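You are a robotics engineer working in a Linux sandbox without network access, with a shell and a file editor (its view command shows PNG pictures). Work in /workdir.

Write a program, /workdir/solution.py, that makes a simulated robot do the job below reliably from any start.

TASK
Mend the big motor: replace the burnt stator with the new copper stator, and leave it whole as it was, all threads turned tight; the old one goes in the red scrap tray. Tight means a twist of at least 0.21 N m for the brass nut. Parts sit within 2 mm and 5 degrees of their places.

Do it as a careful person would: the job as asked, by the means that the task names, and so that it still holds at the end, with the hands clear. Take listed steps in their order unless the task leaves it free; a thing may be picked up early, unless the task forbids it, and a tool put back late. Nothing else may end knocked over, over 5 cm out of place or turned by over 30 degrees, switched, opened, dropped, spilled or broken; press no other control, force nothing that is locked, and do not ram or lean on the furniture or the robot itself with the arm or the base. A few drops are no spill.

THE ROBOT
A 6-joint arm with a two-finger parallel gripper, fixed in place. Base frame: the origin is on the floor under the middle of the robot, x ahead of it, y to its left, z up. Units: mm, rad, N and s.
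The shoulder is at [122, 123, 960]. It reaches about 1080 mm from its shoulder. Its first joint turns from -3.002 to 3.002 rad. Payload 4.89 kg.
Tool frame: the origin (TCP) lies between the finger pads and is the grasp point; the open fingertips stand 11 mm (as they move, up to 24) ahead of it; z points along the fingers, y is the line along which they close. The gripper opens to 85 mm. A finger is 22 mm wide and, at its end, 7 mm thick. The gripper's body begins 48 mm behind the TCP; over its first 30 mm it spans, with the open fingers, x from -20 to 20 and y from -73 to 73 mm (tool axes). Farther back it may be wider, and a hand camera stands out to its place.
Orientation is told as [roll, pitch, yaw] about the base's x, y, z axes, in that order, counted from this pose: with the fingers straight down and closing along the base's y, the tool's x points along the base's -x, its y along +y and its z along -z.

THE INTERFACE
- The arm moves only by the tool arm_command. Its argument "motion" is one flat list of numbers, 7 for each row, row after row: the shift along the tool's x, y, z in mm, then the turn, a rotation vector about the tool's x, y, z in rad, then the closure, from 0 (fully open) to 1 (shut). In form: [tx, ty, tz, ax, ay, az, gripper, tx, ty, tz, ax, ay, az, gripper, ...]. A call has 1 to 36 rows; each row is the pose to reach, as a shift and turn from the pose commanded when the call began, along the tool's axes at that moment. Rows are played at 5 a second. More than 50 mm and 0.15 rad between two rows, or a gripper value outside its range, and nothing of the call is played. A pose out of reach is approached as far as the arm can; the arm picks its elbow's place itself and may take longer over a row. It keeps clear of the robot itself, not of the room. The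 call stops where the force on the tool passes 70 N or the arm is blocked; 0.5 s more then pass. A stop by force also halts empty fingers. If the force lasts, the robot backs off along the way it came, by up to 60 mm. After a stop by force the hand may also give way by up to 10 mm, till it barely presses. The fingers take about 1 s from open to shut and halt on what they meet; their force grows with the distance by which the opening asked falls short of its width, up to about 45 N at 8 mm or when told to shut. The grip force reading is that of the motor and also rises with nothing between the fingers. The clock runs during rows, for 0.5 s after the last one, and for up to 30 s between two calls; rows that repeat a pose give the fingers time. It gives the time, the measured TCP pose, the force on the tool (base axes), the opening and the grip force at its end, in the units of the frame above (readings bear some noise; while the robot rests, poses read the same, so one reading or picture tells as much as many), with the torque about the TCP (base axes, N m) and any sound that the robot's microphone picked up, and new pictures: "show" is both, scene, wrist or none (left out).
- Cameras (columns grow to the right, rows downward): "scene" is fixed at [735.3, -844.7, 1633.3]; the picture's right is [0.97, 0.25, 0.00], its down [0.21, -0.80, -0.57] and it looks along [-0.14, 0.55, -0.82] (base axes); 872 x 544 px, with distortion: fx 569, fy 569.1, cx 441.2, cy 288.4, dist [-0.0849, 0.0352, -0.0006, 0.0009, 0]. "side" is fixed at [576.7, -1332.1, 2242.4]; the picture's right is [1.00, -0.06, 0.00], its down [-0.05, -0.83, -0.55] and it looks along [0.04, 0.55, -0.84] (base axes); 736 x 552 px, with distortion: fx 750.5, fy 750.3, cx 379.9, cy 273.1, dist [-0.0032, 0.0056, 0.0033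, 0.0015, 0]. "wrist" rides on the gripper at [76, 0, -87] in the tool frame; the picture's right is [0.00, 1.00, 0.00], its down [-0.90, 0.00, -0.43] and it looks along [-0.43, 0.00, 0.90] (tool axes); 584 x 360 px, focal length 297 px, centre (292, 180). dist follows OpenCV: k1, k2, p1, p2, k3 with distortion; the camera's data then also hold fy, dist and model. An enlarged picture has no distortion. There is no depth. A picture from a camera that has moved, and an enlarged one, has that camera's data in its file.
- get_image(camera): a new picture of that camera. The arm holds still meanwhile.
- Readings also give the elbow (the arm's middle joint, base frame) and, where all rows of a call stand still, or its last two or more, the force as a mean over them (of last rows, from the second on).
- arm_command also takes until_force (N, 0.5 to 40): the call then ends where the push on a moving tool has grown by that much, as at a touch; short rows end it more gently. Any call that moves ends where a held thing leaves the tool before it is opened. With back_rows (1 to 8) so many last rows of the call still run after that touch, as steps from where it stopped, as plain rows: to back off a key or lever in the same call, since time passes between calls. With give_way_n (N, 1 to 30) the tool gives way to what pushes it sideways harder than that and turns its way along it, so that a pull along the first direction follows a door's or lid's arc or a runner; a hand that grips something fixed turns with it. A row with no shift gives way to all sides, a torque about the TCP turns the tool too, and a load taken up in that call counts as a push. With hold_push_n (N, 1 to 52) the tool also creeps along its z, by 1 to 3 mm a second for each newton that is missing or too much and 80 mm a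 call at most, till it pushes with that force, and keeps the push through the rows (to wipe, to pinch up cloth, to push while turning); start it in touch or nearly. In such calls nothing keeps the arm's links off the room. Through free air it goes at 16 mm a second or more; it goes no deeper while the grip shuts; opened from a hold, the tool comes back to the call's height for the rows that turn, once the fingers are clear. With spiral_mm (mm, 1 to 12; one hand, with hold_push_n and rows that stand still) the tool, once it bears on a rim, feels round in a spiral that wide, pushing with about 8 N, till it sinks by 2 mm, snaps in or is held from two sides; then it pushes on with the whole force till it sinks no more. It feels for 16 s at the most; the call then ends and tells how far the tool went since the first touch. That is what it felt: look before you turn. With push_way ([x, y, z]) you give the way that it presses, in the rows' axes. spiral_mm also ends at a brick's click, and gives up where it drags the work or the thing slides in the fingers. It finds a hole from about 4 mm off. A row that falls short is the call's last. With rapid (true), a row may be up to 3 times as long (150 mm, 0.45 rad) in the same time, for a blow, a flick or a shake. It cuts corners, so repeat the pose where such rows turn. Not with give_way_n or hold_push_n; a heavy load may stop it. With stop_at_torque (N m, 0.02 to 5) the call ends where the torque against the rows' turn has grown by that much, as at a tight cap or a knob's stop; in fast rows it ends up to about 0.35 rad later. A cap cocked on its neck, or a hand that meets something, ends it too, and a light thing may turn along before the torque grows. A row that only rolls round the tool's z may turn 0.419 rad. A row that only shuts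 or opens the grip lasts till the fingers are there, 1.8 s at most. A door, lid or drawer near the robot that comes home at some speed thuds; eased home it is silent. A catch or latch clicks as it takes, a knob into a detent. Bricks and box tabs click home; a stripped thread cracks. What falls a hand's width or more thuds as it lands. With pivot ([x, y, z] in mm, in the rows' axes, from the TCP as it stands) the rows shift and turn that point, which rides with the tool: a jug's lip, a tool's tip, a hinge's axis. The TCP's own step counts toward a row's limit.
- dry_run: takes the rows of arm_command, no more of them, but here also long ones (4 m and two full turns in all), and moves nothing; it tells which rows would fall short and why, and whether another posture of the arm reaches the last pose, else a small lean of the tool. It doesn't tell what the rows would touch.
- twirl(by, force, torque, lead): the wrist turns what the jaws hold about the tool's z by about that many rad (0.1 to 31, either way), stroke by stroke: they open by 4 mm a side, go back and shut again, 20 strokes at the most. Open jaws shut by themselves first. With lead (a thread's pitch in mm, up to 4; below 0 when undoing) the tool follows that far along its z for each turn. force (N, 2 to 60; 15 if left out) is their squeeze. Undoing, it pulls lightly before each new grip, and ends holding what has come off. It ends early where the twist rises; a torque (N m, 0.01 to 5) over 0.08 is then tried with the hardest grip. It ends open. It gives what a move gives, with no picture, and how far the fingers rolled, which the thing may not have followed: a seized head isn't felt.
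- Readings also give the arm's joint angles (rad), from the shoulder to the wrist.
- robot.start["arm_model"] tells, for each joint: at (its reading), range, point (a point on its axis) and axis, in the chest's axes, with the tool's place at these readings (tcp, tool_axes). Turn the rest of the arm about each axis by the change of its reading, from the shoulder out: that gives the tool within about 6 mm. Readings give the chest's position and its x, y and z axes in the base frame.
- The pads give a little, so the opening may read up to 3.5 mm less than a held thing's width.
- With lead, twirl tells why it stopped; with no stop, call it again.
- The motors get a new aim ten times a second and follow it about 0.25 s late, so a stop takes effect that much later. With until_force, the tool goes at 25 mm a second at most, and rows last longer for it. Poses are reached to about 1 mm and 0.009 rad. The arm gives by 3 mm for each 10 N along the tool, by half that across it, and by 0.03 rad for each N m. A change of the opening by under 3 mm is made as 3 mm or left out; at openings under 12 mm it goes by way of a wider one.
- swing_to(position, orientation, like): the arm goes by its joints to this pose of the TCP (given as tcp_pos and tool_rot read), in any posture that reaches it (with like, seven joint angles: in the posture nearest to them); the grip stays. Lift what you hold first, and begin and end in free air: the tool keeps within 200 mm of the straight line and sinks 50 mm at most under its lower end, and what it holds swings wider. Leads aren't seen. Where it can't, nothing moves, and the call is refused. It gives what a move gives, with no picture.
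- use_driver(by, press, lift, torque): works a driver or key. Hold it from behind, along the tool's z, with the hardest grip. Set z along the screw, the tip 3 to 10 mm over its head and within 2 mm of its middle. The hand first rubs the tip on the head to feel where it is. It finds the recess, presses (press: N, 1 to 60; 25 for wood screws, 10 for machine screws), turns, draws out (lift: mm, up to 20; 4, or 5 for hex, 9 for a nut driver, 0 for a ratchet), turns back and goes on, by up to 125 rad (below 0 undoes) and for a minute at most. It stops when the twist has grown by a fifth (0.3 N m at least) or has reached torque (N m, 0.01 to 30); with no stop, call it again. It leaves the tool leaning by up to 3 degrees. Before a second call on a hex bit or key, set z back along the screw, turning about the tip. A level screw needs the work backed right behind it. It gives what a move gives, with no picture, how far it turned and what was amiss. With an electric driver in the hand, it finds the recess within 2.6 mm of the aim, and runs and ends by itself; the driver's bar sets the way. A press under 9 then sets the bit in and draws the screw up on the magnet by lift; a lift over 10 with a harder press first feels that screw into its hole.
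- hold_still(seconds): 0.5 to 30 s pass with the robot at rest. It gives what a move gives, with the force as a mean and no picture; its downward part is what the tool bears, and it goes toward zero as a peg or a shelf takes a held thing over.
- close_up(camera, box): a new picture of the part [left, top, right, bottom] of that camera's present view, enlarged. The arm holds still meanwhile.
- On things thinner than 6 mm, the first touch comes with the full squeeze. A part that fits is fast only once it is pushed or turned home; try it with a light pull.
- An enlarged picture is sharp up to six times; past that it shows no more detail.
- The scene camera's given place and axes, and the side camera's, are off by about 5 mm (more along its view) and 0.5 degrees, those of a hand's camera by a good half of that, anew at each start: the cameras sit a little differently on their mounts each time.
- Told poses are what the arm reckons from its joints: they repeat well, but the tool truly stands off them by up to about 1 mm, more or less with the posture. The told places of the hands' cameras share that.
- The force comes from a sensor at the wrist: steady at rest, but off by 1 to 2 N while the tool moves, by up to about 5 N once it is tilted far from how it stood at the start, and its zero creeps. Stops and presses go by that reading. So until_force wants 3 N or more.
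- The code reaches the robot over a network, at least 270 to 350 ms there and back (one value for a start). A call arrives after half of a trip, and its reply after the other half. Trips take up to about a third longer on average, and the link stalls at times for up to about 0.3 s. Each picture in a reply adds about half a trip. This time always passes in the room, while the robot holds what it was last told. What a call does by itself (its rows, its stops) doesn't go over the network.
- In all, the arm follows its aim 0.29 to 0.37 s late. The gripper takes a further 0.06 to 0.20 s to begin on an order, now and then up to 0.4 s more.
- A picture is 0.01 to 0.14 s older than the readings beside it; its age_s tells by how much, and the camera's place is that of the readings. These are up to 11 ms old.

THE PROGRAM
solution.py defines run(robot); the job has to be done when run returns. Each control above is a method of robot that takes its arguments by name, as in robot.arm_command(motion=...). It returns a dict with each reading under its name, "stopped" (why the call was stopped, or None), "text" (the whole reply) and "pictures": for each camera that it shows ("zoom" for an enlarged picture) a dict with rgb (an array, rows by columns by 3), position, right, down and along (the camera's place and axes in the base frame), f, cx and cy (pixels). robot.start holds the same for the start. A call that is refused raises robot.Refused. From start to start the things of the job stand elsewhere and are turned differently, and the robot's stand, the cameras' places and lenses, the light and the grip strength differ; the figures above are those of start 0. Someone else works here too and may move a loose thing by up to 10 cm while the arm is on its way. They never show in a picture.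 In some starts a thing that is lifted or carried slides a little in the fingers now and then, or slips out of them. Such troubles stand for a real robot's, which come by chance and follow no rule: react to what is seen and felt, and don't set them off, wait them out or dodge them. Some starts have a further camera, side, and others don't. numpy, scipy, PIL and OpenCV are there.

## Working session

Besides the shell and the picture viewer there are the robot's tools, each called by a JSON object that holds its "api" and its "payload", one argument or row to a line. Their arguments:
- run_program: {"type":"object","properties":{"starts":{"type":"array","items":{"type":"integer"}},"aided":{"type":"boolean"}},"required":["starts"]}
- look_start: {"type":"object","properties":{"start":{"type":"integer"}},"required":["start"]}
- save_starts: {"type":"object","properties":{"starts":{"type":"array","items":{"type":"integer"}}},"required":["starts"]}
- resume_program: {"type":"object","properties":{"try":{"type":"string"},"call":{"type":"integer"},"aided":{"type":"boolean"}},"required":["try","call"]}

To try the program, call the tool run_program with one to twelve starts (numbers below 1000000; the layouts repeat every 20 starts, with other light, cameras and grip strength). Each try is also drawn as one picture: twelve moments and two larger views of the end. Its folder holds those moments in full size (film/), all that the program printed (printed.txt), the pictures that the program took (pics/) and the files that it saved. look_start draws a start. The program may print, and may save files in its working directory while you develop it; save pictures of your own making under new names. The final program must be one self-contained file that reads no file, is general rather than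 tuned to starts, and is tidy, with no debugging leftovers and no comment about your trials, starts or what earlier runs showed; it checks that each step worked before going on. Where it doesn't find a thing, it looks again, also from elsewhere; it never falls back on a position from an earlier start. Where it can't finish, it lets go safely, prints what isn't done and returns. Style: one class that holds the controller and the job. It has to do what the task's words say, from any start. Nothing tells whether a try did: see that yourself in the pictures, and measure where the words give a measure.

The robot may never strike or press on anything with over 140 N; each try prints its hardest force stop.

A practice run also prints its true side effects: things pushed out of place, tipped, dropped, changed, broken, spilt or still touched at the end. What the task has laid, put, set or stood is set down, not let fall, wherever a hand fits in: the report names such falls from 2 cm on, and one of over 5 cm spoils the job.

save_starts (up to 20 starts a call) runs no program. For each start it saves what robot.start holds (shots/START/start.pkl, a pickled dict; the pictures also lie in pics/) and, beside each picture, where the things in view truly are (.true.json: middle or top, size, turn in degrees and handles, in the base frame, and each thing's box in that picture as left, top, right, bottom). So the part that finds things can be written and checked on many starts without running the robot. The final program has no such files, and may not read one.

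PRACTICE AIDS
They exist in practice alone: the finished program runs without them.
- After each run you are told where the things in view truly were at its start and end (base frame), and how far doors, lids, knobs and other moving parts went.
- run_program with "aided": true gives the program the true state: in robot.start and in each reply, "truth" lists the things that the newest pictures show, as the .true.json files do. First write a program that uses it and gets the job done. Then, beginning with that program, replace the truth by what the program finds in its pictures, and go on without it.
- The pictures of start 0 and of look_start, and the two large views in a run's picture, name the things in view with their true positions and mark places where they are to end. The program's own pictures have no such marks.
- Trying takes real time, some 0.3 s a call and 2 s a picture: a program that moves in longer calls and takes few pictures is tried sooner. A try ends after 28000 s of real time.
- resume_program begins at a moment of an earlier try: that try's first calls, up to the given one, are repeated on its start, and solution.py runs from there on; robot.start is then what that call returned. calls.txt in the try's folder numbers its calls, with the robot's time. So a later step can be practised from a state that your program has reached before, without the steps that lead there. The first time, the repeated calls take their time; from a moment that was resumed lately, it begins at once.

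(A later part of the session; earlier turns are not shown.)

View /workdir/dev/m.png

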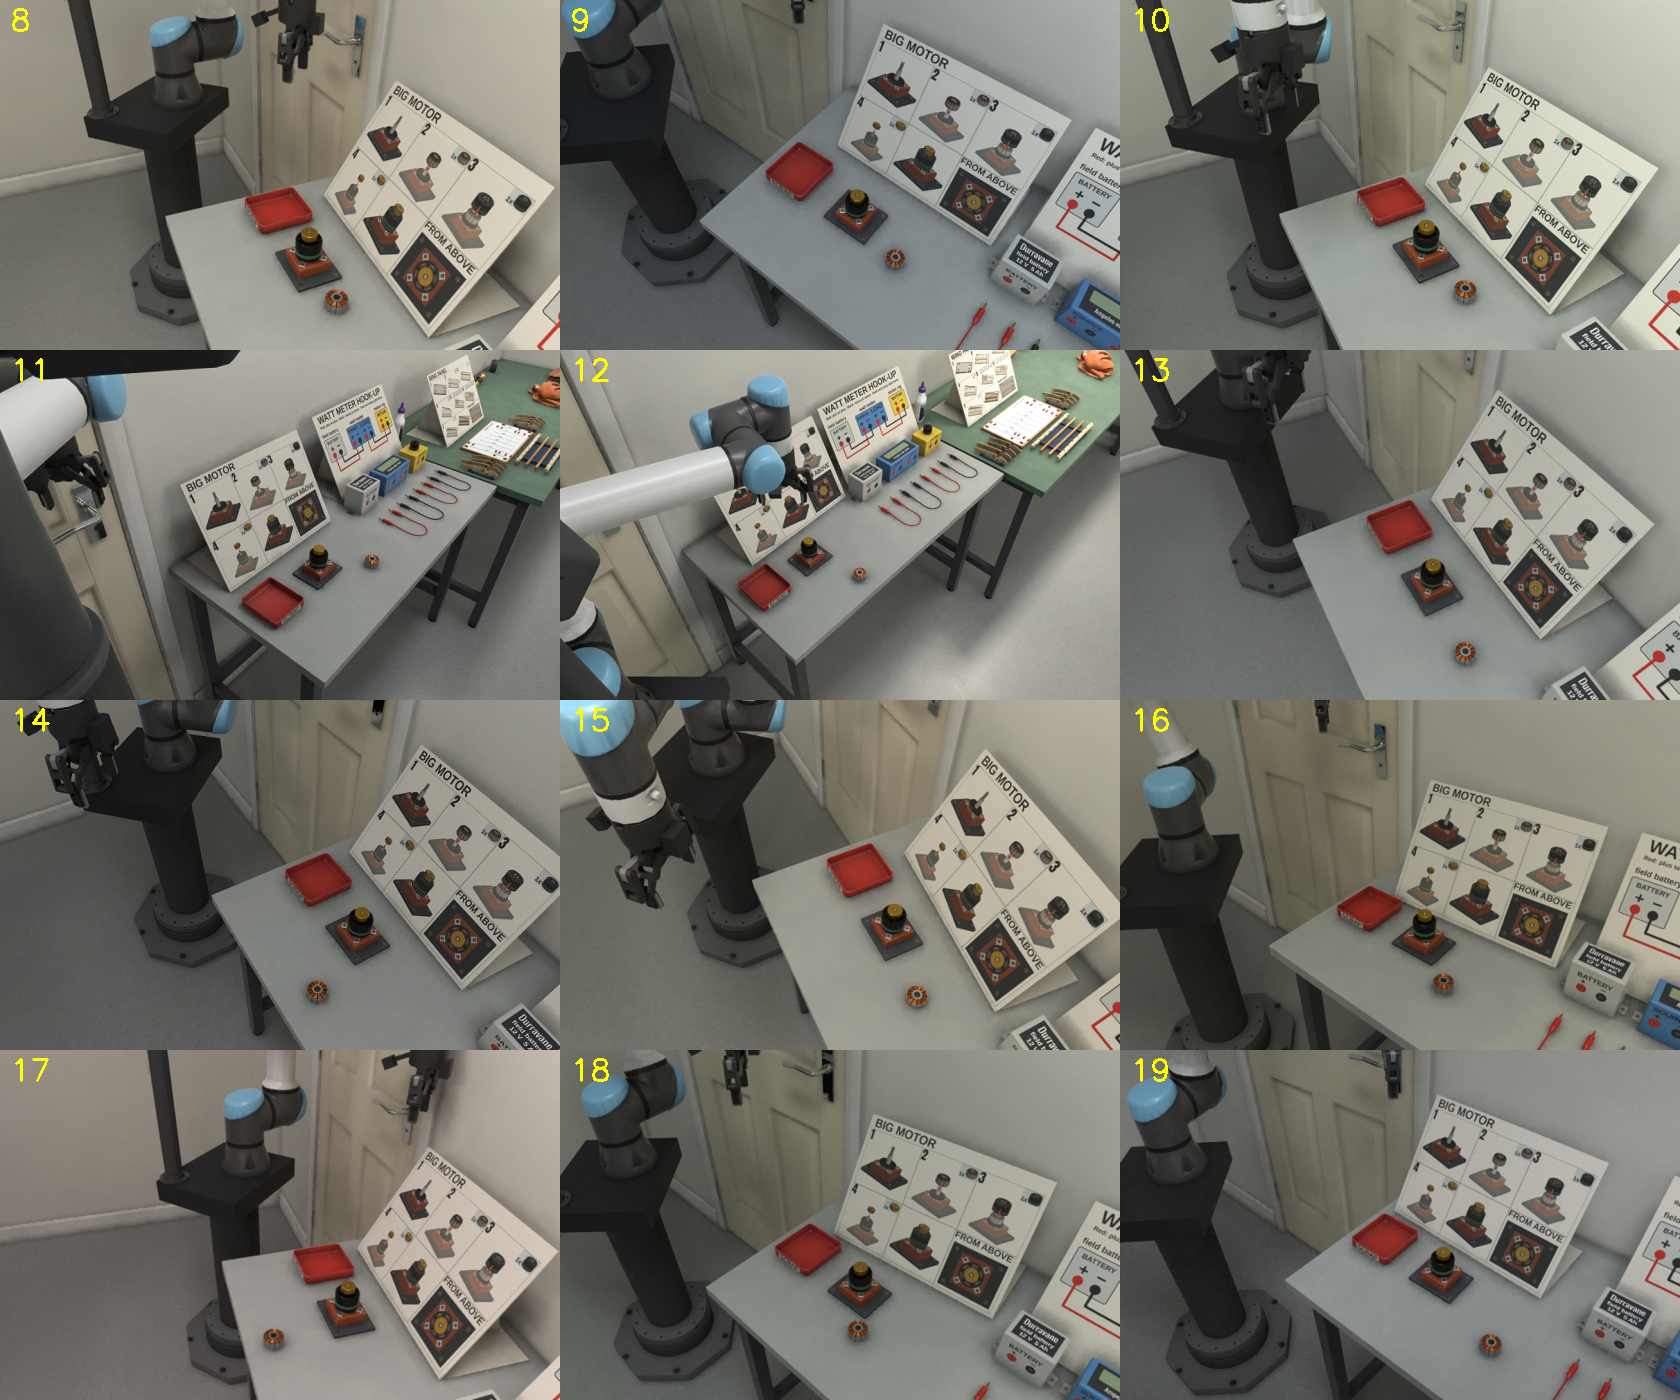

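```bash
cd /workdir; cat > dev/base.py <<'E'
import numpy as np, cv2, pickle
from scipy.spatial.transform import Rotation as Rot
R0=np.diag([-1.,1.,-1.])
def rmat(rpy): return Rot.from_euler('xyz',rpy).as_matrix()@R0
def down(yaw): return rmat([0,0,yaw])
class Arm:
    def __init__(s,robot):
        s.r=robot; s.last=robot.start
        s.p=np.array(robot.start['tcp_pos'],float); s.R=rmat(robot.start['tool_rot']); s.g=0.0
        s.truth={}
        s.note(robot.start)
    def note(s,rep):
        s.last=rep
        for t in rep.get('truth',[]) or []:
            if 'centre' in t: s.truth[t['name']]=t
        return rep
    def sync(s):
        s.p=np.array(s.last['tcp_pos'],float); s.R=rmat(s.last['tool_rot'])
    def say(s,tag):
        l=s.last
        print(tag,'t',l['clock'],'p',l['tcp_pos'],'r',l['tool_rot'],'F',l['contact_force'],'T',l['wrist_torque'],'w',l['gripper_width'],'gf',l['grasp_force'],'stop',l['stopped'])
    def go(s,p=None,R=None,g=None,step=40,astep=0.14,hold=0,**kw):
        p=s.p if p is None else np.array(p,float); R=s.R if R is None else R
        g=s.g if g is None else g
        d=s.R.T@(p-s.p); rv=Rot.from_matrix(s.R.T@R).as_rotvec()
        n=int(max(1,np.ceil(np.linalg.norm(d)/step),np.ceil(np.linalg.norm(rv)/astep)))
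        if n+hold>36:
            f=30/n
            s.go(s.p+(p-s.p)*f,s.R@Rot.from_rotvec(rv*f).as_matrix(),g,step,astep,**kw)
            if s.last['stopped']: return s.last
            return s.go(p,R,g,step,astep,hold,**kw)
        rows=[]
        for k in list(range(1,n+1))+[n]*hold: rows+=list(d*k/n)+list(rv*k/n)+[g]
        rep=s.note(s.r.arm_command(motion=[float(x) for x in rows],**kw))
        s.g=g
        if rep['stopped']: s.sync()
        else: s.p=p; s.R=R
        return rep
def save(name,pic):
    cv2.imwrite(name+'.png',pic['rgb'][:,:,::-1]); pickle.dump(pic,open(name+'.pkl','wb'))
E
cat dev/base.py > solution.py; cat >> solution.py <<'E'
def run(robot):
    a=Arm(robot)
    print(robot.start.get('truth'))
    m=np.array(a.truth['brass nut']['centre']); c=np.array(a.truth['copper stator']['centre'])
    Y=np.pi/4
    a.go([m[0]-60,m[1]-60,1030],down(Y),show='both'); a.say('over'); print(a.last['text'])
    save('e_over',a.last['pictures']['wrist'])
    z=robot.close_up(camera='scene',box=[470,140,760,470]); print(z['text']); save('e_card',z['pictures']['zoom'])
    print({k:(v if k!='rgb' else v.shape) for k,v in z['pictures']['zoom'].items()})
    a.go([m[0],m[1],870],down(Y),show='both'); a.say('near'); print(a.last['text'])
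    save('e_near',a.last['pictures']['wrist'])
    z=robot.close_up(camera='wrist',box=[192,80,392,280]); print(z['text']); save('e_nearz',z['pictures']['zoom'])
    print({k:(v if k!='rgb' else v.shape) for k,v in z['pictures']['zoom'].items()})
    a.go([c[0],c[1],870],down(Y))
    a.go([c[0],c[1],800],down(Y),show='wrist'); a.say('near')
    save('e_st',a.last['pictures']['wrist'])
    z=robot.close_up(camera='wrist',box=[212,80,372,240]); save('e_stz',z['pictures']['zoom'])
E
```

```text
(no output)
```

{"api": "run_program", "payload": {
  "starts": [0],
  "aided": true
}}

```text
start 0: the program ran to its end; ended at 11 s after 7 calls; force stops 0; side effects: none; picture: runs/002_start0/film.png
truly, at the start (base frame, mm): copper stator middle [716.0, -549.0, 751.0], turned -61.0 degrees; large motor bell middle [679.0, -438.0, 795.0], turned -45.0 degrees; brass nut middle [679.0, -438.0, 818.0], turned -45.0 degrees; burnt stator middle [679.0, -438.0, 790.0], turned -45.0 degrees; red scrap tray top [566.0, -311.0, 744.0], turned -45.0 degrees; door lever middle [609.0, 130.0, 1021.0], turned to -0.0 degrees (shut 0.0, open 40.0); door middle [404.0, 334.0, 999.0], turned to 0.0 degrees (shut 0.0, open 100.0); red scrap tray middle [566.0, -311.0, 752.0], turned -45.0 degrees
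truly, at the end (base frame, mm): copper stator middle [716.0, -549.0, 751.0], turned -61.0 degrees; large motor bell middle [679.0, -438.0, 795.0], turned -45.0 degrees; brass nut middle [679.0, -438.0, 818.0], turned -45.0 degrees; burnt stator middle [679.0, -438.0, 790.0], turned -45.0 degrees; red scrap tray top [566.0, -311.0, 744.0], turned -45.0 degrees; red banana plug middle [886.0, -681.0, 746.0], turned -45.0 degrees; red test lead middle [852.0, -760.0, 743.0]; red banana plug middle [930.0, -725.0, 746.0], turned -45.0 degrees; leaflet middle [850.0, -291.0, 873.0], turned -45.0 degrees; red scrap tray middle [566.0, -311.0, 752.0], turned -45.0 degrees; black banana plug middle [967.0, -762.0, 746.0], turned -45.0 degrees; black test lead middle [931.0, -840.0, 743.0]; black banana plug middle [1010.0, -805.0, 746.0], turned -45.0 degrees; red banana plug middle [1048.0, -843.0, 746.0], turned -45.0 degrees
truly, parts that move: door lever turns from 0 (shut) to 40 (open) degrees: -0 at the start, -0 to -0 on the way, -0 at the end; door turns from 0 (shut) to 100 (open) degrees: 0 at the start, 0 to 0 on the way, 0 at the end
ray', 'top': [566.0, -311.0, 744.0], 'size': [100.0, 110.0], 'yaw': -45.0}, {'name': 'door lever', 'centre': [609.0, 130.0, 1021.0], 'handles': [[532.0, 96.0, 1022.0]], 'moves': 'turns', 'axis': [-0.71, -0.71, 0.0], 'pivot': [622.0, 88.0, 1020.0], 'now': -0.0, 'shut_open': [0.0, 40.0]}, {'name': 'door', 'centre': [404.0, 334.0, 999.0], 'handles': [[540.0, 85.0, 978.0]], 'moves': 'turns', 'axis': [0.0, 0.0, -1.0], 'pivot': [110.0, 594.0, 1000.0], 'now': 0.0, 'shut_open': [0.0, 100.0]}, {'name': 'red scrap tray', 'centre': [566.0, -311.0, 752.0], 'size': [110.0, 120.0, 25.0], 'yaw': -45.0, 'tilt': 0, 'foot_top_z': [740.0, 765.0]}]
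over t 3.5 p [619.0, -498.6, 1029.5] r [0.002, -0.003, 0.783] F [-0.2, 0.2, -0.5] T [-0.04, -0.01, 0.01] w 85.1 gf 0.0 stop None
clock: 3.5
tcp_pos: [619.0, -498.6, 1029.5]
tool_rot: [0.002, -0.003, 0.783]
contact_force: [-0.2, 0.2, -0.5]
wrist_torque: [-0.04, -0.01, 0.01]
gripper_width: 85.1
grasp_force: 0.0
joint angles: [-0.909, 0.62, 0.0, 1.038, 1.655, 1.569, -1.693]
elbow: [216.9, -190.9, 1306.1]
joints allow a turn about the tool's z of: [4.712, -1.222]
chest position: [0.1, -0.1, 959.8]
chest axes: [[1.0, -0.0001, 0.0], [0.0001, 1.0, 0.0001], [0.0, -0.0001, 1.0]]
1.60 times; it has an f, cx and cy of its own
{'position': array([ 735.3, -844.7, 1633.3]), 'right': array([0.9682, 0.2503, 0.    ]), 'down': array([ 0.2058, -0.7961, -0.5691]), 'along': array([-0.1425,  0.5509, -0.8223]), 'f': 912.7, 'cx': 149.4, 'cy': 244.4, 'age_s': 0.119, 'rgb': (545, 872, 3)}
near t 6.2 p [679.1, -437.7, 869.6] r [0.0, 0.001, 0.787] F [0.3, 0.5, 0.0] T [-0.06, 0.03, 0.01] w 85.1 gf 0.0 stop None
clock: 6.2
tcp_pos: [679.1, -437.7, 869.6]
tool_rot: [0.0, 0.001, 0.787]
contact_force: [0.3, 0.5, 0.0]
wrist_torque: [-0.06, 0.03, 0.01]
gripper_width: 85.1
grasp_force: 0.0
joint angles: [-0.792, 0.747, 0.0, 1.244, 1.991, 1.573, -1.58]
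elbow: [267.9, -201.0, 1271.9]
joints allow a turn about the tool's z of: [4.538, -1.396]
chest position: [0.1, 0.0, 959.8]
chest axes: [[1.0, 0.0001, 0.0], [-0.0001, 1.0, 0.0], [0.0, 0.0, 1.0]]
1.80 times; it has an f, cx and cy of its own
{'position': array([ 623.9, -492. ,  956. ]), 'right': array([-7.077e-01,  7.065e-01, -7.000e-04]), 'down': array([0.638 , 0.6394, 0.4292]), 'along': array([ 0.3037,  0.3034, -0.9032]), 'f': 535.1, 'cx': 292.0, 'cy': 180.0, 'age_s': 0.125, 'rgb': (360, 584, 3)}
near t 10.0 p [716.4, -549.2, 799.6] r [0.0, 0.0, 0.787] F [-0.2, 0.5, -0.2] T [-0.06, -0.03, 0.01] w 85.1 gf 0.1 stop None
```

```bash
cd /workdir; ls runs/002_start0 runs/002_start0/*/; cat runs/002_start0/calls.txt; cd runs/002_start0; python3 - <<'E'
import cv2,numpy as np,glob
f=lambda n: cv2.imread(glob.glob('**/'+n+'.png',recursive=True)[0])
a=np.vstack([np.hstack([f('e_over'),f('e_near'),f('e_nearz')]),np.hstack([f('e_st'),f('e_stz'),cv2.resize(f('e_card'),(584,360))])])
cv2.imwrite('/workdir/dev/m.png',a)
E
```

```text
runs/002_start0:
calls.txt
e_card.pkl
e_card.png
e_near.pkl
e_near.png
e_nearz.pkl
e_nearz.png
e_over.pkl
e_over.png
e_st.pkl
e_st.png
e_stz.pkl
e_stz.png
film
film.png
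pics
printed.txt
solution.py

runs/002_start0/film/:
00_0s.png
01_0s.png
02_3s.png
03_3s.png
04_3s.png
05_3s.png
06_6s.png
07_6s.png
08_6s.png
09_6s.png
10_11s.png
11_11s.png

runs/002_start0/pics/:
000_scene.json
000_scene.png
000_side.json
000_side.png
000_wrist.json
000_wrist.png
001_scene.json
001_scene.png
001_wrist.json
001_wrist.png
002_zoom.json
002_zoom.png
003_scene.json
003_scene.png
003_wrist.json
003_wrist.png
004_zoom.json
004_zoom.png
006_wrist.json
006_wrist.png
007_zoom.json
007_zoom.png
1 3.5 s arm_command
2 4.1 s close_up
3 6.2 s arm_command
4 6.9 s close_up
5 8.6 s arm_command
6 10.0 s arm_command
7 10.5 s close_up
```

View /workdir/dev/m.png

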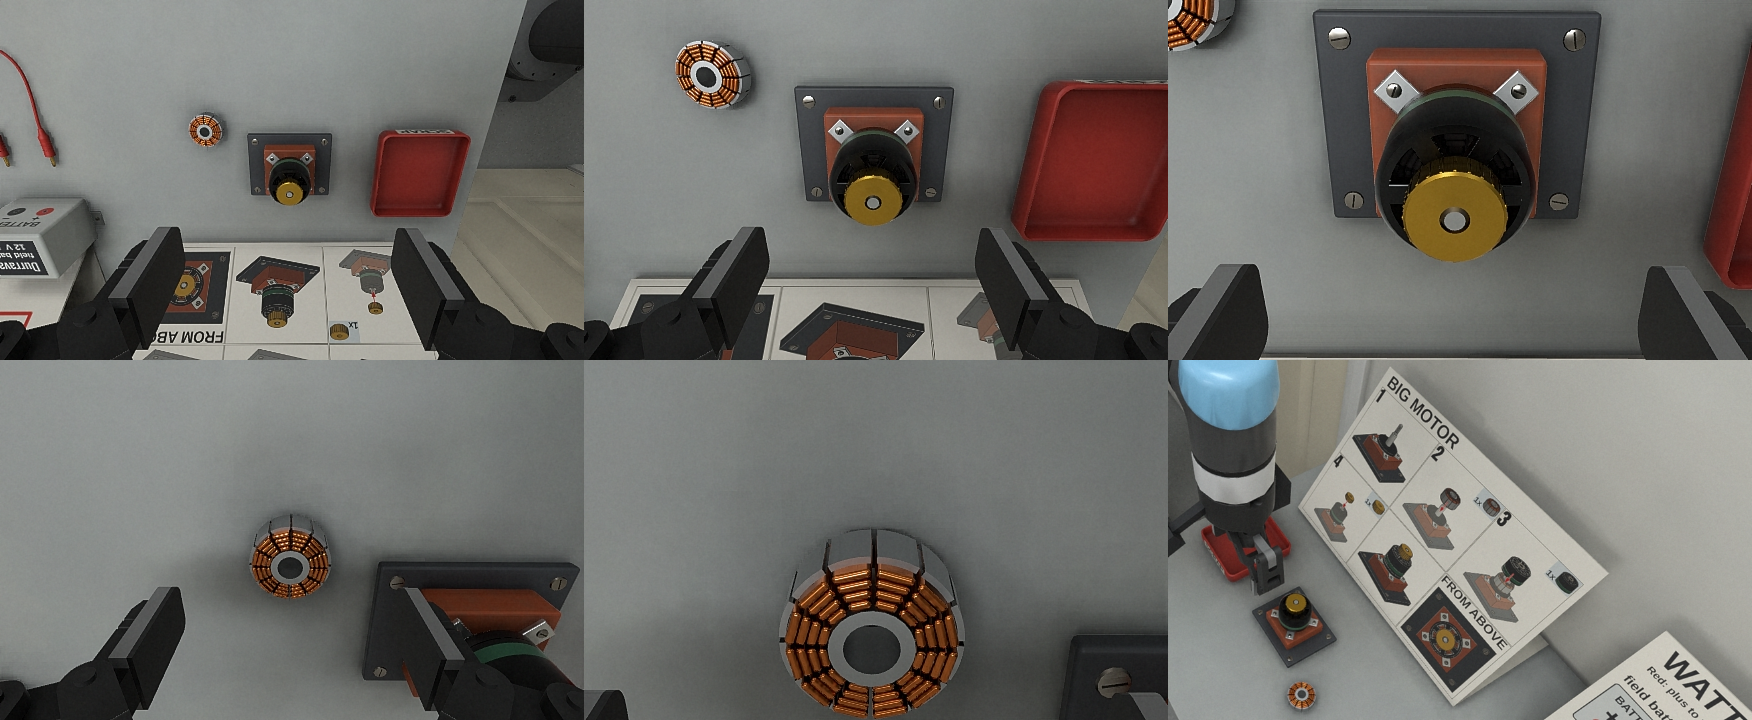

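```bash
cd /workdir; cat dev/base.py > solution.py; cat >> solution.py <<'E'
def proj(pic,P):
    d=np.array(P,float)-pic['position']; z=d@pic['along']
    return np.array([pic['cx']+pic['f']*(d@pic['right'])/z,pic['cy']+pic['f']*(d@pic['down'])/z])
def run(robot):
    a=Arm(robot)
    m=np.array(a.truth['brass nut']['centre']); c=np.array(a.truth['copper stator']['centre'])
    Y=np.pi/4
    Rt=Rot.from_euler('z',Y).as_matrix()@Rot.from_euler('y',-0.5).as_matrix()@R0
    a.go([m[0]-30,m[1]-30,1050],down(Y))
    a.go([m[0]+20,m[1]+0,1080],Rt,show='wrist'); a.say('card')
    save('e_c0',a.last['pictures']['wrist'])
    for i,b in enumerate([[130,40,300,150],[280,40,450,150],[130,130,300,240],[280,130,450,240]]):
        save(f'e_c{i+1}',robot.close_up(camera='wrist',box=b)['pictures']['zoom'])
    a.go([m[0],m[1],900],down(Y))
    a.go([m[0],m[1],828],down(Y),g=0.45,show='wrist'); a.say('at')
    save('e_c5',a.last['pictures']['wrist'])
    r=a.note(robot.twirl(by=-6.28,lead=-1.0,force=20,torque=1.0)); print(r['text'])
    r=robot.get_image(camera='wrist'); save('e_t0',r['pictures']['wrist']); print([t for t in r['truth'] if 'nut' in t['name']])
E
```

```text
(no output)
```

{"api": "run_program", "payload": {
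  "starts": [0],
  "aided": true
}}

```text
start 0: the program ran to its end; ended at 47 s after 10 calls; force stops 0; side effects: none; picture: runs/003_start0/film.png
truly, at the start (base frame, mm): copper stator middle [716.0, -549.0, 751.0], turned -61.0 degrees; large motor bell middle [679.0, -438.0, 795.0], turned -45.0 degrees; brass nut middle [679.0, -438.0, 818.0], turned -45.0 degrees; burnt stator middle [679.0, -438.0, 790.0], turned -45.0 degrees; red scrap tray top [566.0, -311.0, 744.0], turned -45.0 degrees; door lever middle [609.0, 130.0, 1021.0], turned to -0.0 degrees (shut 0.0, open 40.0); door middle [404.0, 334.0, 999.0], turned to 0.0 degrees (shut 0.0, open 100.0); red scrap tray middle [566.0, -311.0, 752.0], turned -45.0 degrees
truly, at the end (base frame, mm): copper stator middle [716.0, -549.0, 751.0], turned -61.0 degrees; large motor bell middle [679.0, -438.0, 795.0], turned -35.0 degrees; brass nut middle [679.0, -438.0, 819.0], turned -45.0 degrees; burnt stator middle [679.0, -438.0, 790.0], turned -45.0 degrees; red scrap tray top [566.0, -311.0, 744.0], turned -45.0 degrees; red scrap tray middle [566.0, -311.0, 752.0], turned -45.0 degrees; leaflet middle [850.0, -291.0, 873.0], turned -45.0 degrees; red banana plug middle [886.0, -681.0, 746.0], turned -45.0 degrees; red test lead middle [852.0, -760.0, 743.0]; red banana plug middle [930.0, -725.0, 746.0], turned -45.0 degrees; black banana plug middle [967.0, -762.0, 746.0], turned -45.0 degrees
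truly, parts that move: door lever turns from 0 (shut) to 40 (open) degrees: -0 at the start, -0 to -0 on the way, -0 at the end; door turns from 0 (shut) to 100 (open) degrees: 0 at the start, 0 to 0 on the way, 0 at the end
card t 5.2 p [698.7, -438.3, 1079.6] r [0.002, -0.496, 0.787] F [0.5, -0.2, -0.2] T [-0.01, 0.04, 0.04] w 85.1 gf 0.1 stop None
at t 10.6 p [679.4, -438.4, 831.0] r [0.003, -0.004, 0.787] F [0.0, 0.4, 5.7] T [0.1, 0.11, 0.01] w 47.7 gf 0.9 stop None
clock: 46.2
tcp_pos: [678.8, -438.1, 834.9]
tool_rot: [0.003, 0.0, 0.778]
contact_force: [0.3, 0.8, -0.2]
mean force: [0.13, 0.61, -0.31]
wrist_torque: [-0.12, 0.05, 0.01]
gripper_width: 44.5
grasp_force: 0.0
joint angles: [-0.794, 0.785, 0.0, 1.271, 2.053, 1.571, -1.573]
elbow: [276.2, -210.0, 1259.9]
chest position: [0.1, 0.0, 959.8]
chest axes: [[1.0, 0.0, 0.0], [0.0, 1.0, 0.0], [0.0, 0.0, 1.0]]
fingers rolled: -6.283
strokes: 3
[{'name': 'brass nut', 'centre': [679.0, -438.0, 819.0], 'size': [30.0, 30.0, 15.0], 'yaw': -45.0, 'tilt': 0, 'foot_top_z': [812.0, 827.0]}]
```

```bash
cd /workdir; cat > dev/mont.py <<'E'
import cv2,numpy as np,glob,sys,os
# usage: mont.py rundir cols name...
d=sys.argv[1]
if d=='last': d=sorted(glob.glob('/workdir/runs/*'))[-1]
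cols=int(sys.argv[2]); ims=[]
W=int(os.environ.get('W',584)); H=int(os.environ.get('H',W*360//584))
for n in sys.argv[3:]:
    for f in sorted(glob.glob(f'{d}/{n}.png')):
        im=cv2.imread(f); s=min(W/im.shape[1],H/im.shape[0]); im=cv2.resize(im,None,fx=s,fy=s,interpolation=cv2.INTER_AREA if s<1 else cv2.INTER_CUBIC)
        o=np.zeros((H,W,3),np.uint8); o[:im.shape[0],:im.shape[1]]=im[:H,:W]
        cv2.putText(o,os.path.basename(f)[:-4],(4,14),0,0.5,(0,255,255),1); ims.append(o)
while len(ims)%cols: ims.append(np.zeros_like(ims[0]))
cv2.imwrite('/workdir/dev/m.png',np.vstack([np.hstack(ims[k:k+cols]) for k in range(0,len(ims),cols)]))
E
python3 dev/mont.py last 3 'e_*'
```

```text
(no output)
```

View /workdir/dev/m.png

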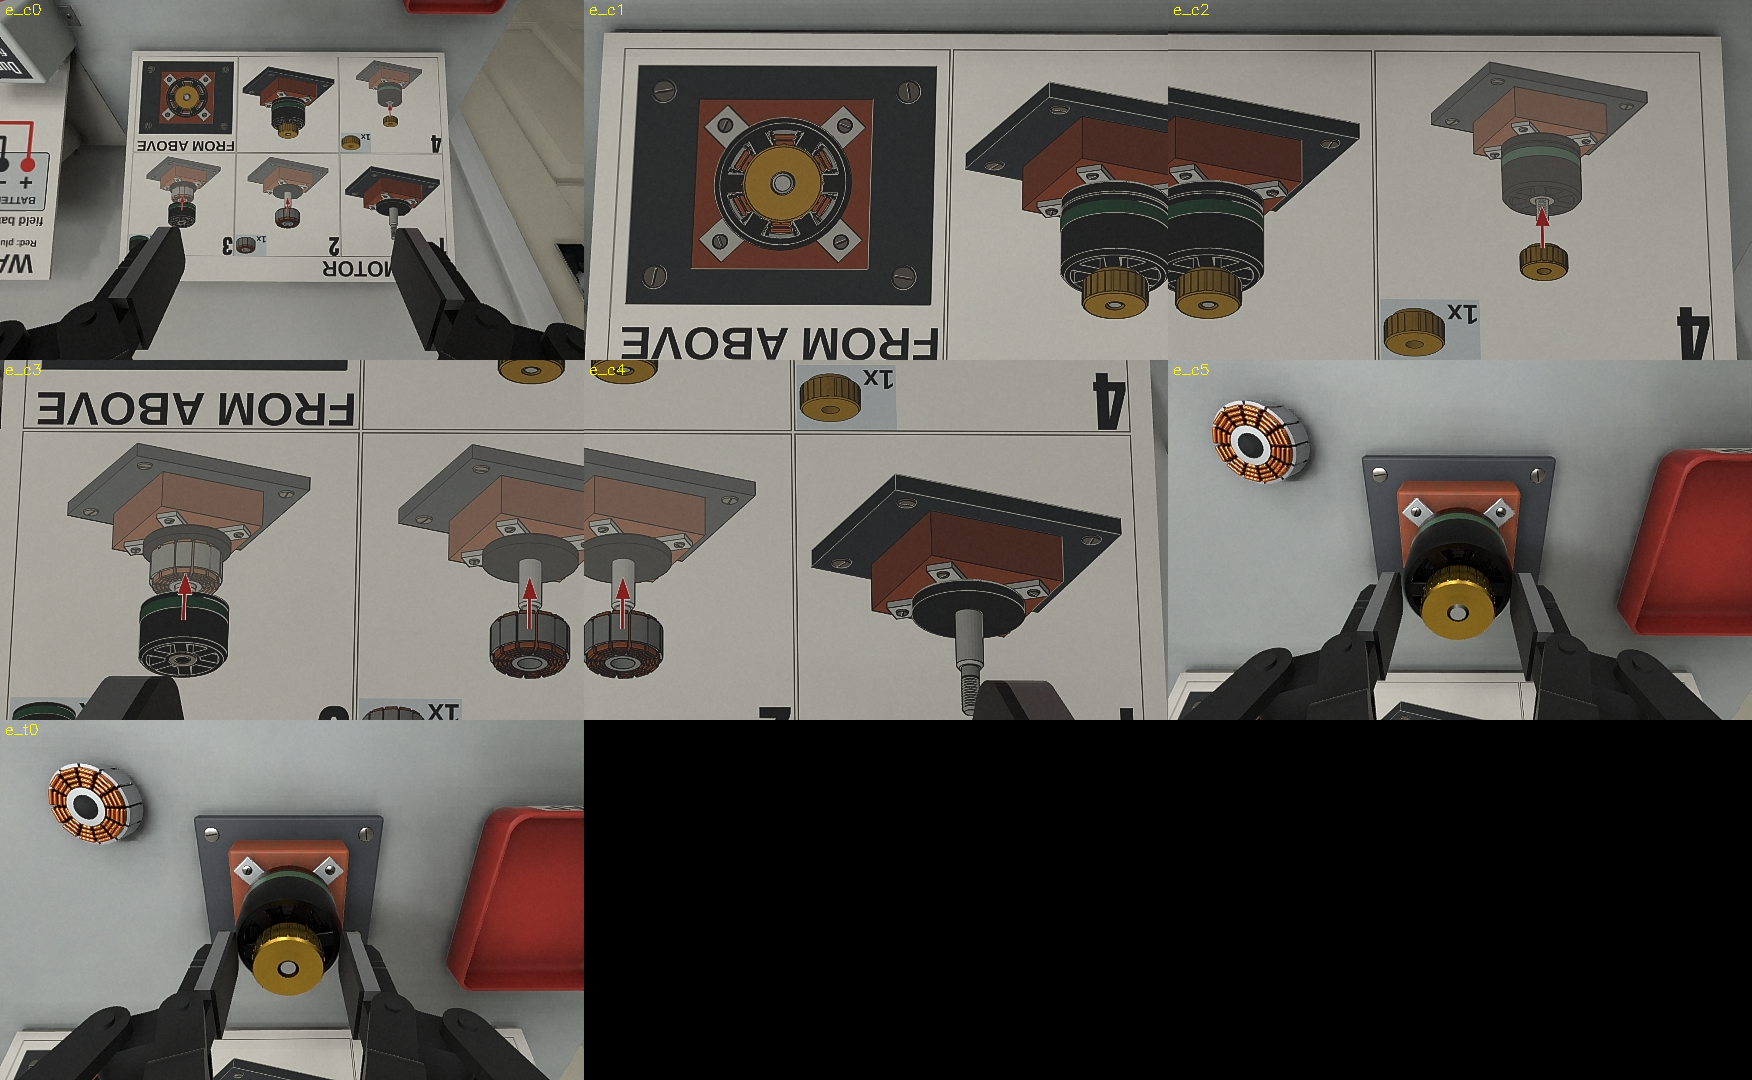

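```bash
cd /workdir; cat >> dev/base.py <<'E'
def proj(pic,P):
    d=np.array(P,float)-pic['position']; z=d@pic['along']
    return np.array([pic['cx']+pic['f']*(d@pic['right'])/z,pic['cy']+pic['f']*(d@pic['down'])/z])
def tip(w): return 11+np.sqrt(57.5**2-(w/2-5.5)**2)-44
def G(w): return float(np.clip(1-w/85,0,1))
def tr(a,*names):
    for n in names:
        t=a.truth.get(n)
        if t: print('   ',n,t['centre'],'yaw',t['yaw'],'tilt',t['tilt'],t['foot_top_z'])
def short(r):
    print(' | '.join(l for l in r['text'].split('\n') if not l.startswith(('joint a','elbow','chest'))))
def zoom(a,name,P,half=60):
    pic=a.note(a.r.get_image(camera='wrist'))['pictures']['wrist']
    u,v=proj(pic,P); hw=half*584/360
    b=[max(0,u-hw),max(0,v-half),min(584,u+hw),min(360,v+half)]
    z=a.r.close_up(camera='wrist',box=[int(x) for x in b])['pictures']['zoom']; save(name,z); return z
E
cat dev/base.py > solution.py; cat >> solution.py <<'E'
def run(robot):
    a=Arm(robot)
    m=np.array(a.truth['brass nut']['centre']); c=np.array(a.truth['copper stator']['centre'])
    Y=np.pi/4
    a.go([m[0],m[1],1030],down(Y))
    a.go([m[0],m[1],870],down(Y),g=G(45))
    a.go([m[0],m[1],837],down(Y),hold=2); a.say('at')
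    for k in range(8):
        r=a.note(robot.twirl(by=-12.566,lead=-1.25,force=20,torque=1.0)); short(r); a.sync()
        r=a.note(robot.get_image(camera='wrist')); save(f'e_t{k}',r['pictures']['wrist']); tr(a,'brass nut','large motor bell')
        if r['gripper_width']<33: break
E
```

```text
(no output)
```

{"api": "run_program", "payload": {
  "starts": [0],
  "aided": true
}}

```text
start 0: the program crashed; ended at 72 s after 5 calls; force stops 0; side effects: none; picture: runs/004_start0/film.png
truly, at the start (base frame, mm): copper stator middle [716.0, -549.0, 751.0], turned -61.0 degrees; large motor bell middle [679.0, -438.0, 795.0], turned -45.0 degrees; brass nut middle [679.0, -438.0, 818.0], turned -45.0 degrees; burnt stator middle [679.0, -438.0, 790.0], turned -45.0 degrees; red scrap tray top [566.0, -311.0, 744.0], turned -45.0 degrees; door lever middle [609.0, 130.0, 1021.0], turned to -0.0 degrees (shut 0.0, open 40.0); door middle [404.0, 334.0, 999.0], turned to 0.0 degrees (shut 0.0, open 100.0); red scrap tray middle [566.0, -311.0, 752.0], turned -45.0 degrees
truly, at the end (base frame, mm): copper stator middle [716.0, -549.0, 751.0], turned -61.0 degrees; large motor bell middle [679.0, -438.0, 795.0], turned -43.0 degrees; brass nut middle [679.0, -438.0, 821.0], turned -45.0 degrees; burnt stator middle [679.0, -438.0, 790.0], turned -45.0 degrees; red scrap tray top [566.0, -311.0, 744.0], turned -45.0 degrees; red scrap tray middle [566.0, -311.0, 752.0], turned -45.0 degrees; leaflet middle [850.0, -291.0, 873.0], turned -45.0 degrees; red banana plug middle [886.0, -681.0, 746.0], turned -45.0 degrees; red test lead middle [852.0, -760.0, 743.0]; red banana plug middle [930.0, -725.0, 746.0], turned -45.0 degrees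; black banana plug middle [967.0, -762.0, 746.0], turned -45.0 degrees
truly, parts that move: door lever turns from 0 (shut) to 40 (open) degrees: -0 at the start, -0 to -0 on the way, -0 at the end; door turns from 0 (shut) to 100 (open) degrees: 0 at the start, 0 to 0 on the way, 0 at the end
at t 6.7 p [679.3, -437.6, 836.6] r [0.004, 0.002, 0.786] F [0.1, 0.2, -0.3] T [-0.03, 0.01, 0.02] w 45.1 gf 0.0 stop None
clock: 71.5 | tcp_pos: [678.8, -438.2, 839.4] | tool_rot: [0.002, -0.003, 0.784] | contact_force: [0.2, 0.5, -0.1] | mean force: [0.05, 0.37, -0.32] | wrist_torque: [-0.08, 0.02, 0.0] | gripper_width: 44.8 | grasp_force: 0.1 | fingers rolled: -12.566 | strokes: 5
    brass nut [679.0, -438.0, 821.0] yaw -45.0 tilt 0 [813.0, 828.0]
    large motor bell [679.0, -438.0, 795.0] yaw -43.0 tilt 0 [780.0, 811.0]
Traceback (most recent call last):
  File "solution.py", line 67, in run
    if r['gripper_width']<33: break
       ~^^^^^^^^^^^^^^^^^
KeyError: 'gripper_width'
```

```bash
cd /workdir; cat $(ls -d runs/* | tail -1)/printed.txt
```

```text
at t 6.7 p [679.3, -437.6, 836.6] r [0.004, 0.002, 0.786] F [0.1, 0.2, -0.3] T [-0.03, 0.01, 0.02] w 45.1 gf 0.0 stop None
clock: 71.5 | tcp_pos: [678.8, -438.2, 839.4] | tool_rot: [0.002, -0.003, 0.784] | contact_force: [0.2, 0.5, -0.1] | mean force: [0.05, 0.37, -0.32] | wrist_torque: [-0.08, 0.02, 0.0] | gripper_width: 44.8 | grasp_force: 0.1 | fingers rolled: -12.566 | strokes: 5
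    brass nut [679.0, -438.0, 821.0] yaw -45.0 tilt 0 [813.0, 828.0]
    large motor bell [679.0, -438.0, 795.0] yaw -43.0 tilt 0 [780.0, 811.0]
Traceback (most recent call last):
  File "solution.py", line 67, in run
    if r['gripper_width']<33: break
       ~^^^^^^^^^^^^^^^^^
KeyError: 'gripper_width'
```

```bash
cd /workdir; sed -i 's/^        s.last=rep$/        if "tcp_pos" in rep: s.last=rep/' dev/base.py; cat dev/base.py > solution.py; cat >> solution.py <<'E'
def run(robot):
    a=Arm(robot); a.g=G(45)
    for k in range(8):
        r=a.note(robot.twirl(by=-12.566,lead=-1.25,force=20,torque=1.0)); short(r); a.sync()
        p=a.note(robot.get_image(camera='wrist')); save(f'e_t{k}',p['pictures']['wrist']); tr(a,'brass nut','large motor bell')
        if r['gripper_width']<33: break
E
```

```text
(no output)
```

{"api": "resume_program", "payload": {
  "try": "004_start0",
  "call": 4,
  "aided": true
}}

```text
start 0: the program ran to its end; ended at 472 s after 12 calls; force stops 0; side effects: repair nut is still touched; picture: runs/005_start0/film.png
truly, at the start (base frame, mm): copper stator middle [716.0, -549.0, 751.0], turned -61.0 degrees; large motor bell middle [679.0, -438.0, 795.0], turned -45.0 degrees; brass nut middle [679.0, -438.0, 818.0], turned -45.0 degrees; burnt stator middle [679.0, -438.0, 790.0], turned -45.0 degrees; red scrap tray top [566.0, -311.0, 744.0], turned -45.0 degrees; door lever middle [609.0, 130.0, 1021.0], turned to -0.0 degrees (shut 0.0, open 40.0); door middle [404.0, 334.0, 999.0], turned to 0.0 degrees (shut 0.0, open 100.0); red scrap tray middle [566.0, -311.0, 752.0], turned -45.0 degrees
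truly, at the end (base frame, mm): copper stator middle [716.0, -549.0, 751.0], turned -61.0 degrees; large motor bell middle [679.0, -438.0, 795.0], turned -43.0 degrees; brass nut middle [679.0, -438.0, 826.0], turned -82.0 degrees; burnt stator middle [679.0, -438.0, 790.0], turned -45.0 degrees; red scrap tray top [566.0, -311.0, 744.0], turned -45.0 degrees; red scrap tray middle [566.0, -311.0, 752.0], turned -45.0 degrees; leaflet middle [850.0, -291.0, 873.0], turned -45.0 degrees; red banana plug middle [886.0, -681.0, 746.0], turned -45.0 degrees; red test lead middle [852.0, -760.0, 743.0]; red banana plug middle [930.0, -725.0, 746.0], turned -45.0 degrees; black banana plug middle [967.0, -762.0, 746.0], turned -45.0 degrees
truly, parts that move: door lever turns from 0 (shut) to 40 (open) degrees: -0 at the start, -0 to -0 on the way, -0 at the end; door turns from 0 (shut) to 100 (open) degrees: 0 at the start, 0 to 0 on the way, 0 at the end
clock: 136.5 | tcp_pos: [679.1, -438.3, 843.1] | tool_rot: [0.018, -0.003, 0.775] | contact_force: [0.3, 0.3, -0.6] | mean force: [0.17, 0.45, -0.55] | wrist_torque: [-0.06, 0.03, 0.0] | gripper_width: 44.8 | grasp_force: 0.0 | fingers rolled: -12.566 | strokes: 5
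    brass nut [679.0, -438.0, 823.0] yaw -45.0 tilt 0 [816.0, 831.0]
    large motor bell [679.0, -438.0, 795.0] yaw -43.0 tilt 0 [780.0, 811.0]
clock: 202.3 | tcp_pos: [679.4, -438.0, 845.3] | tool_rot: [0.023, 0.005, 0.773] | contact_force: [0.1, 0.3, -0.7] | mean force: [-0.07, 0.34, -0.54] | wrist_torque: [-0.02, 0.02, 0.0] | gripper_width: 44.8 | grasp_force: 0.0 | fingers rolled: -12.566 | strokes: 5
    brass nut [679.0, -438.0, 826.0] yaw -46.0 tilt 0 [818.0, 833.0]
    large motor bell [679.0, -438.0, 795.0] yaw -43.0 tilt 0 [780.0, 811.0]
clock: 268.7 | tcp_pos: [679.1, -437.7, 847.4] | tool_rot: [0.014, -0.017, 1.822] | contact_force: [-0.1, 0.5, -0.7] | mean force: [0.06, 0.6, -0.66] | wrist_torque: [-0.05, -0.01, 0.01] | gripper_width: 44.8 | grasp_force: 0.1 | fingers rolled: -10.472 | strokes: 6
    brass nut [679.0, -438.0, 826.0] yaw -79.0 tilt 0 [818.0, 833.0]
    large motor bell [679.0, -438.0, 795.0] yaw -43.0 tilt 0 [780.0, 811.0]
clock: 332.4 | tcp_pos: [679.0, -438.1, 848.5] | tool_rot: [0.021, 0.006, 0.997] | contact_force: [0.1, 1.1, -1.1] | mean force: [0.04, 0.99, -0.91] | wrist_torque: [-0.14, 0.02, 0.02] | gripper_width: 45.1 | grasp_force: 0.1 | fingers rolled: -8.622 | strokes: 5
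    brass nut [679.0, -438.0, 826.0] yaw -79.0 tilt 0 [818.0, 833.0]
    large motor bell [679.0, -438.0, 795.0] yaw -43.0 tilt 0 [780.0, 811.0]
clock: 404.2 | tcp_pos: [679.4, -438.1, 851.0] | tool_rot: [0.021, 0.019, 0.97] | contact_force: [0.2, 0.5, -0.9] | mean force: [0.19, 0.65, -0.91] | wrist_torque: [-0.06, 0.04, -0.01] | gripper_width: 44.0 | grasp_force: 0.1 | fingers rolled: -12.566 | strokes: 5
    brass nut [679.0, -438.0, 826.0] yaw -79.0 tilt 0 [818.0, 833.0]
    large motor bell [679.0, -438.0, 795.0] yaw -43.0 tilt 0 [780.0, 811.0]
clock: 471.1 | tcp_pos: [678.8, -437.5, 856.5] | tool_rot: [-0.018, 0.007, -1.319] | contact_force: [0.0, 1.6, 0.6] | wrist_torque: [-0.22, -0.02, 0.03] | gripper_width: 0.0 | grasp_force: 27.4 | fingers rolled: -10.297 | strokes: 4 | stopped: the grip shut on nothing
    brass nut [679.0, -438.0, 826.0] yaw -82.0 tilt 0 [818.0, 833.0]
    large motor bell [679.0, -438.0, 795.0] yaw -43.0 tilt 0 [780.0, 811.0]
```

```bash
cd /workdir; cat runs/005_start0/calls.txt; python3 dev/mont.py last 3 'e_*'
```

```text
1 3.2 s arm_command
2 5.1 s arm_command
3 6.7 s arm_command
4 71.5 s twirl
5 136.5 s twirl
6 136.8 s get_image
7 202.3 s twirl
8 202.7 s get_image
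9 268.7 s twirl
10 269.1 s get_image
11 332.4 s twirl
12 332.7 s get_image
13 404.2 s twirl
14 404.5 s get_image
15 471.1 s twirl
16 471.4 s get_image
```

View /workdir/dev/m.png

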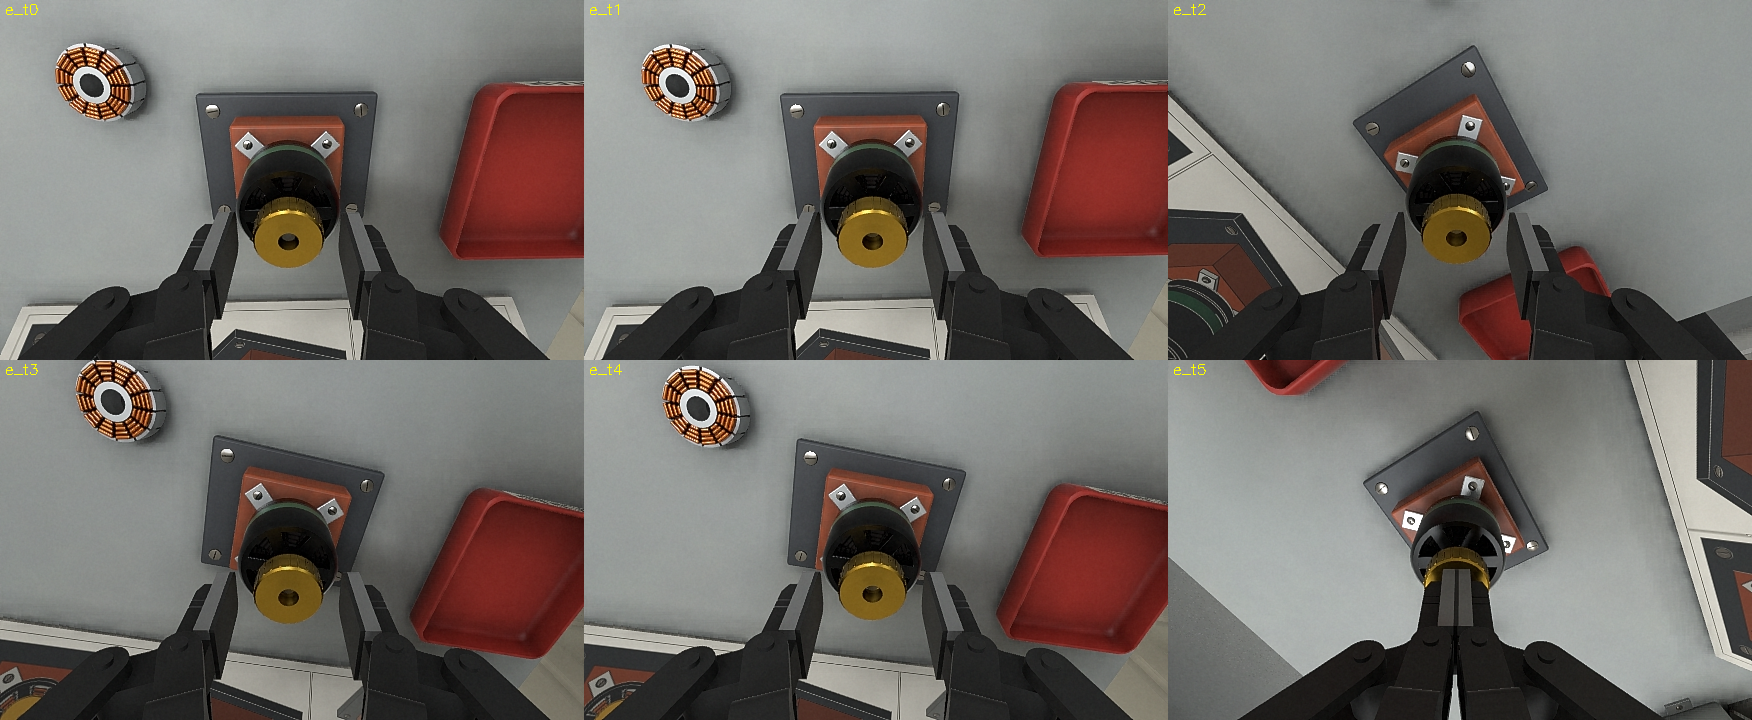

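```bash
cd /workdir; cat dev/base.py > solution.py; cat >> solution.py <<'E'
def run(robot):
    a=Arm(robot); a.g=G(45)
    Y=np.pi/4
    def T(): a.note(robot.get_image(camera='wrist')); tr(a,'brass nut','large motor bell')
    a.go([679,-438,841],down(Y),hold=2); a.say('at')
    a.go(g=G(22),hold=4); a.say('grip'); T()
    y=Y
    for k in range(5):
        z=a.p.copy()
        short(a.go(z+[0,0,4],step=1,until_force=8)); T()
        a.go(z); 
        y+=0.4
        short(a.go(z+[0,0,0.08],down(y),astep=0.1)); T()
    short(a.go(z+[0,0,25],step=2,until_force=8)); T()
    save('e_1',robot.get_image(camera='wrist')['pictures']['wrist'])
E
```

```text
(no output)
```

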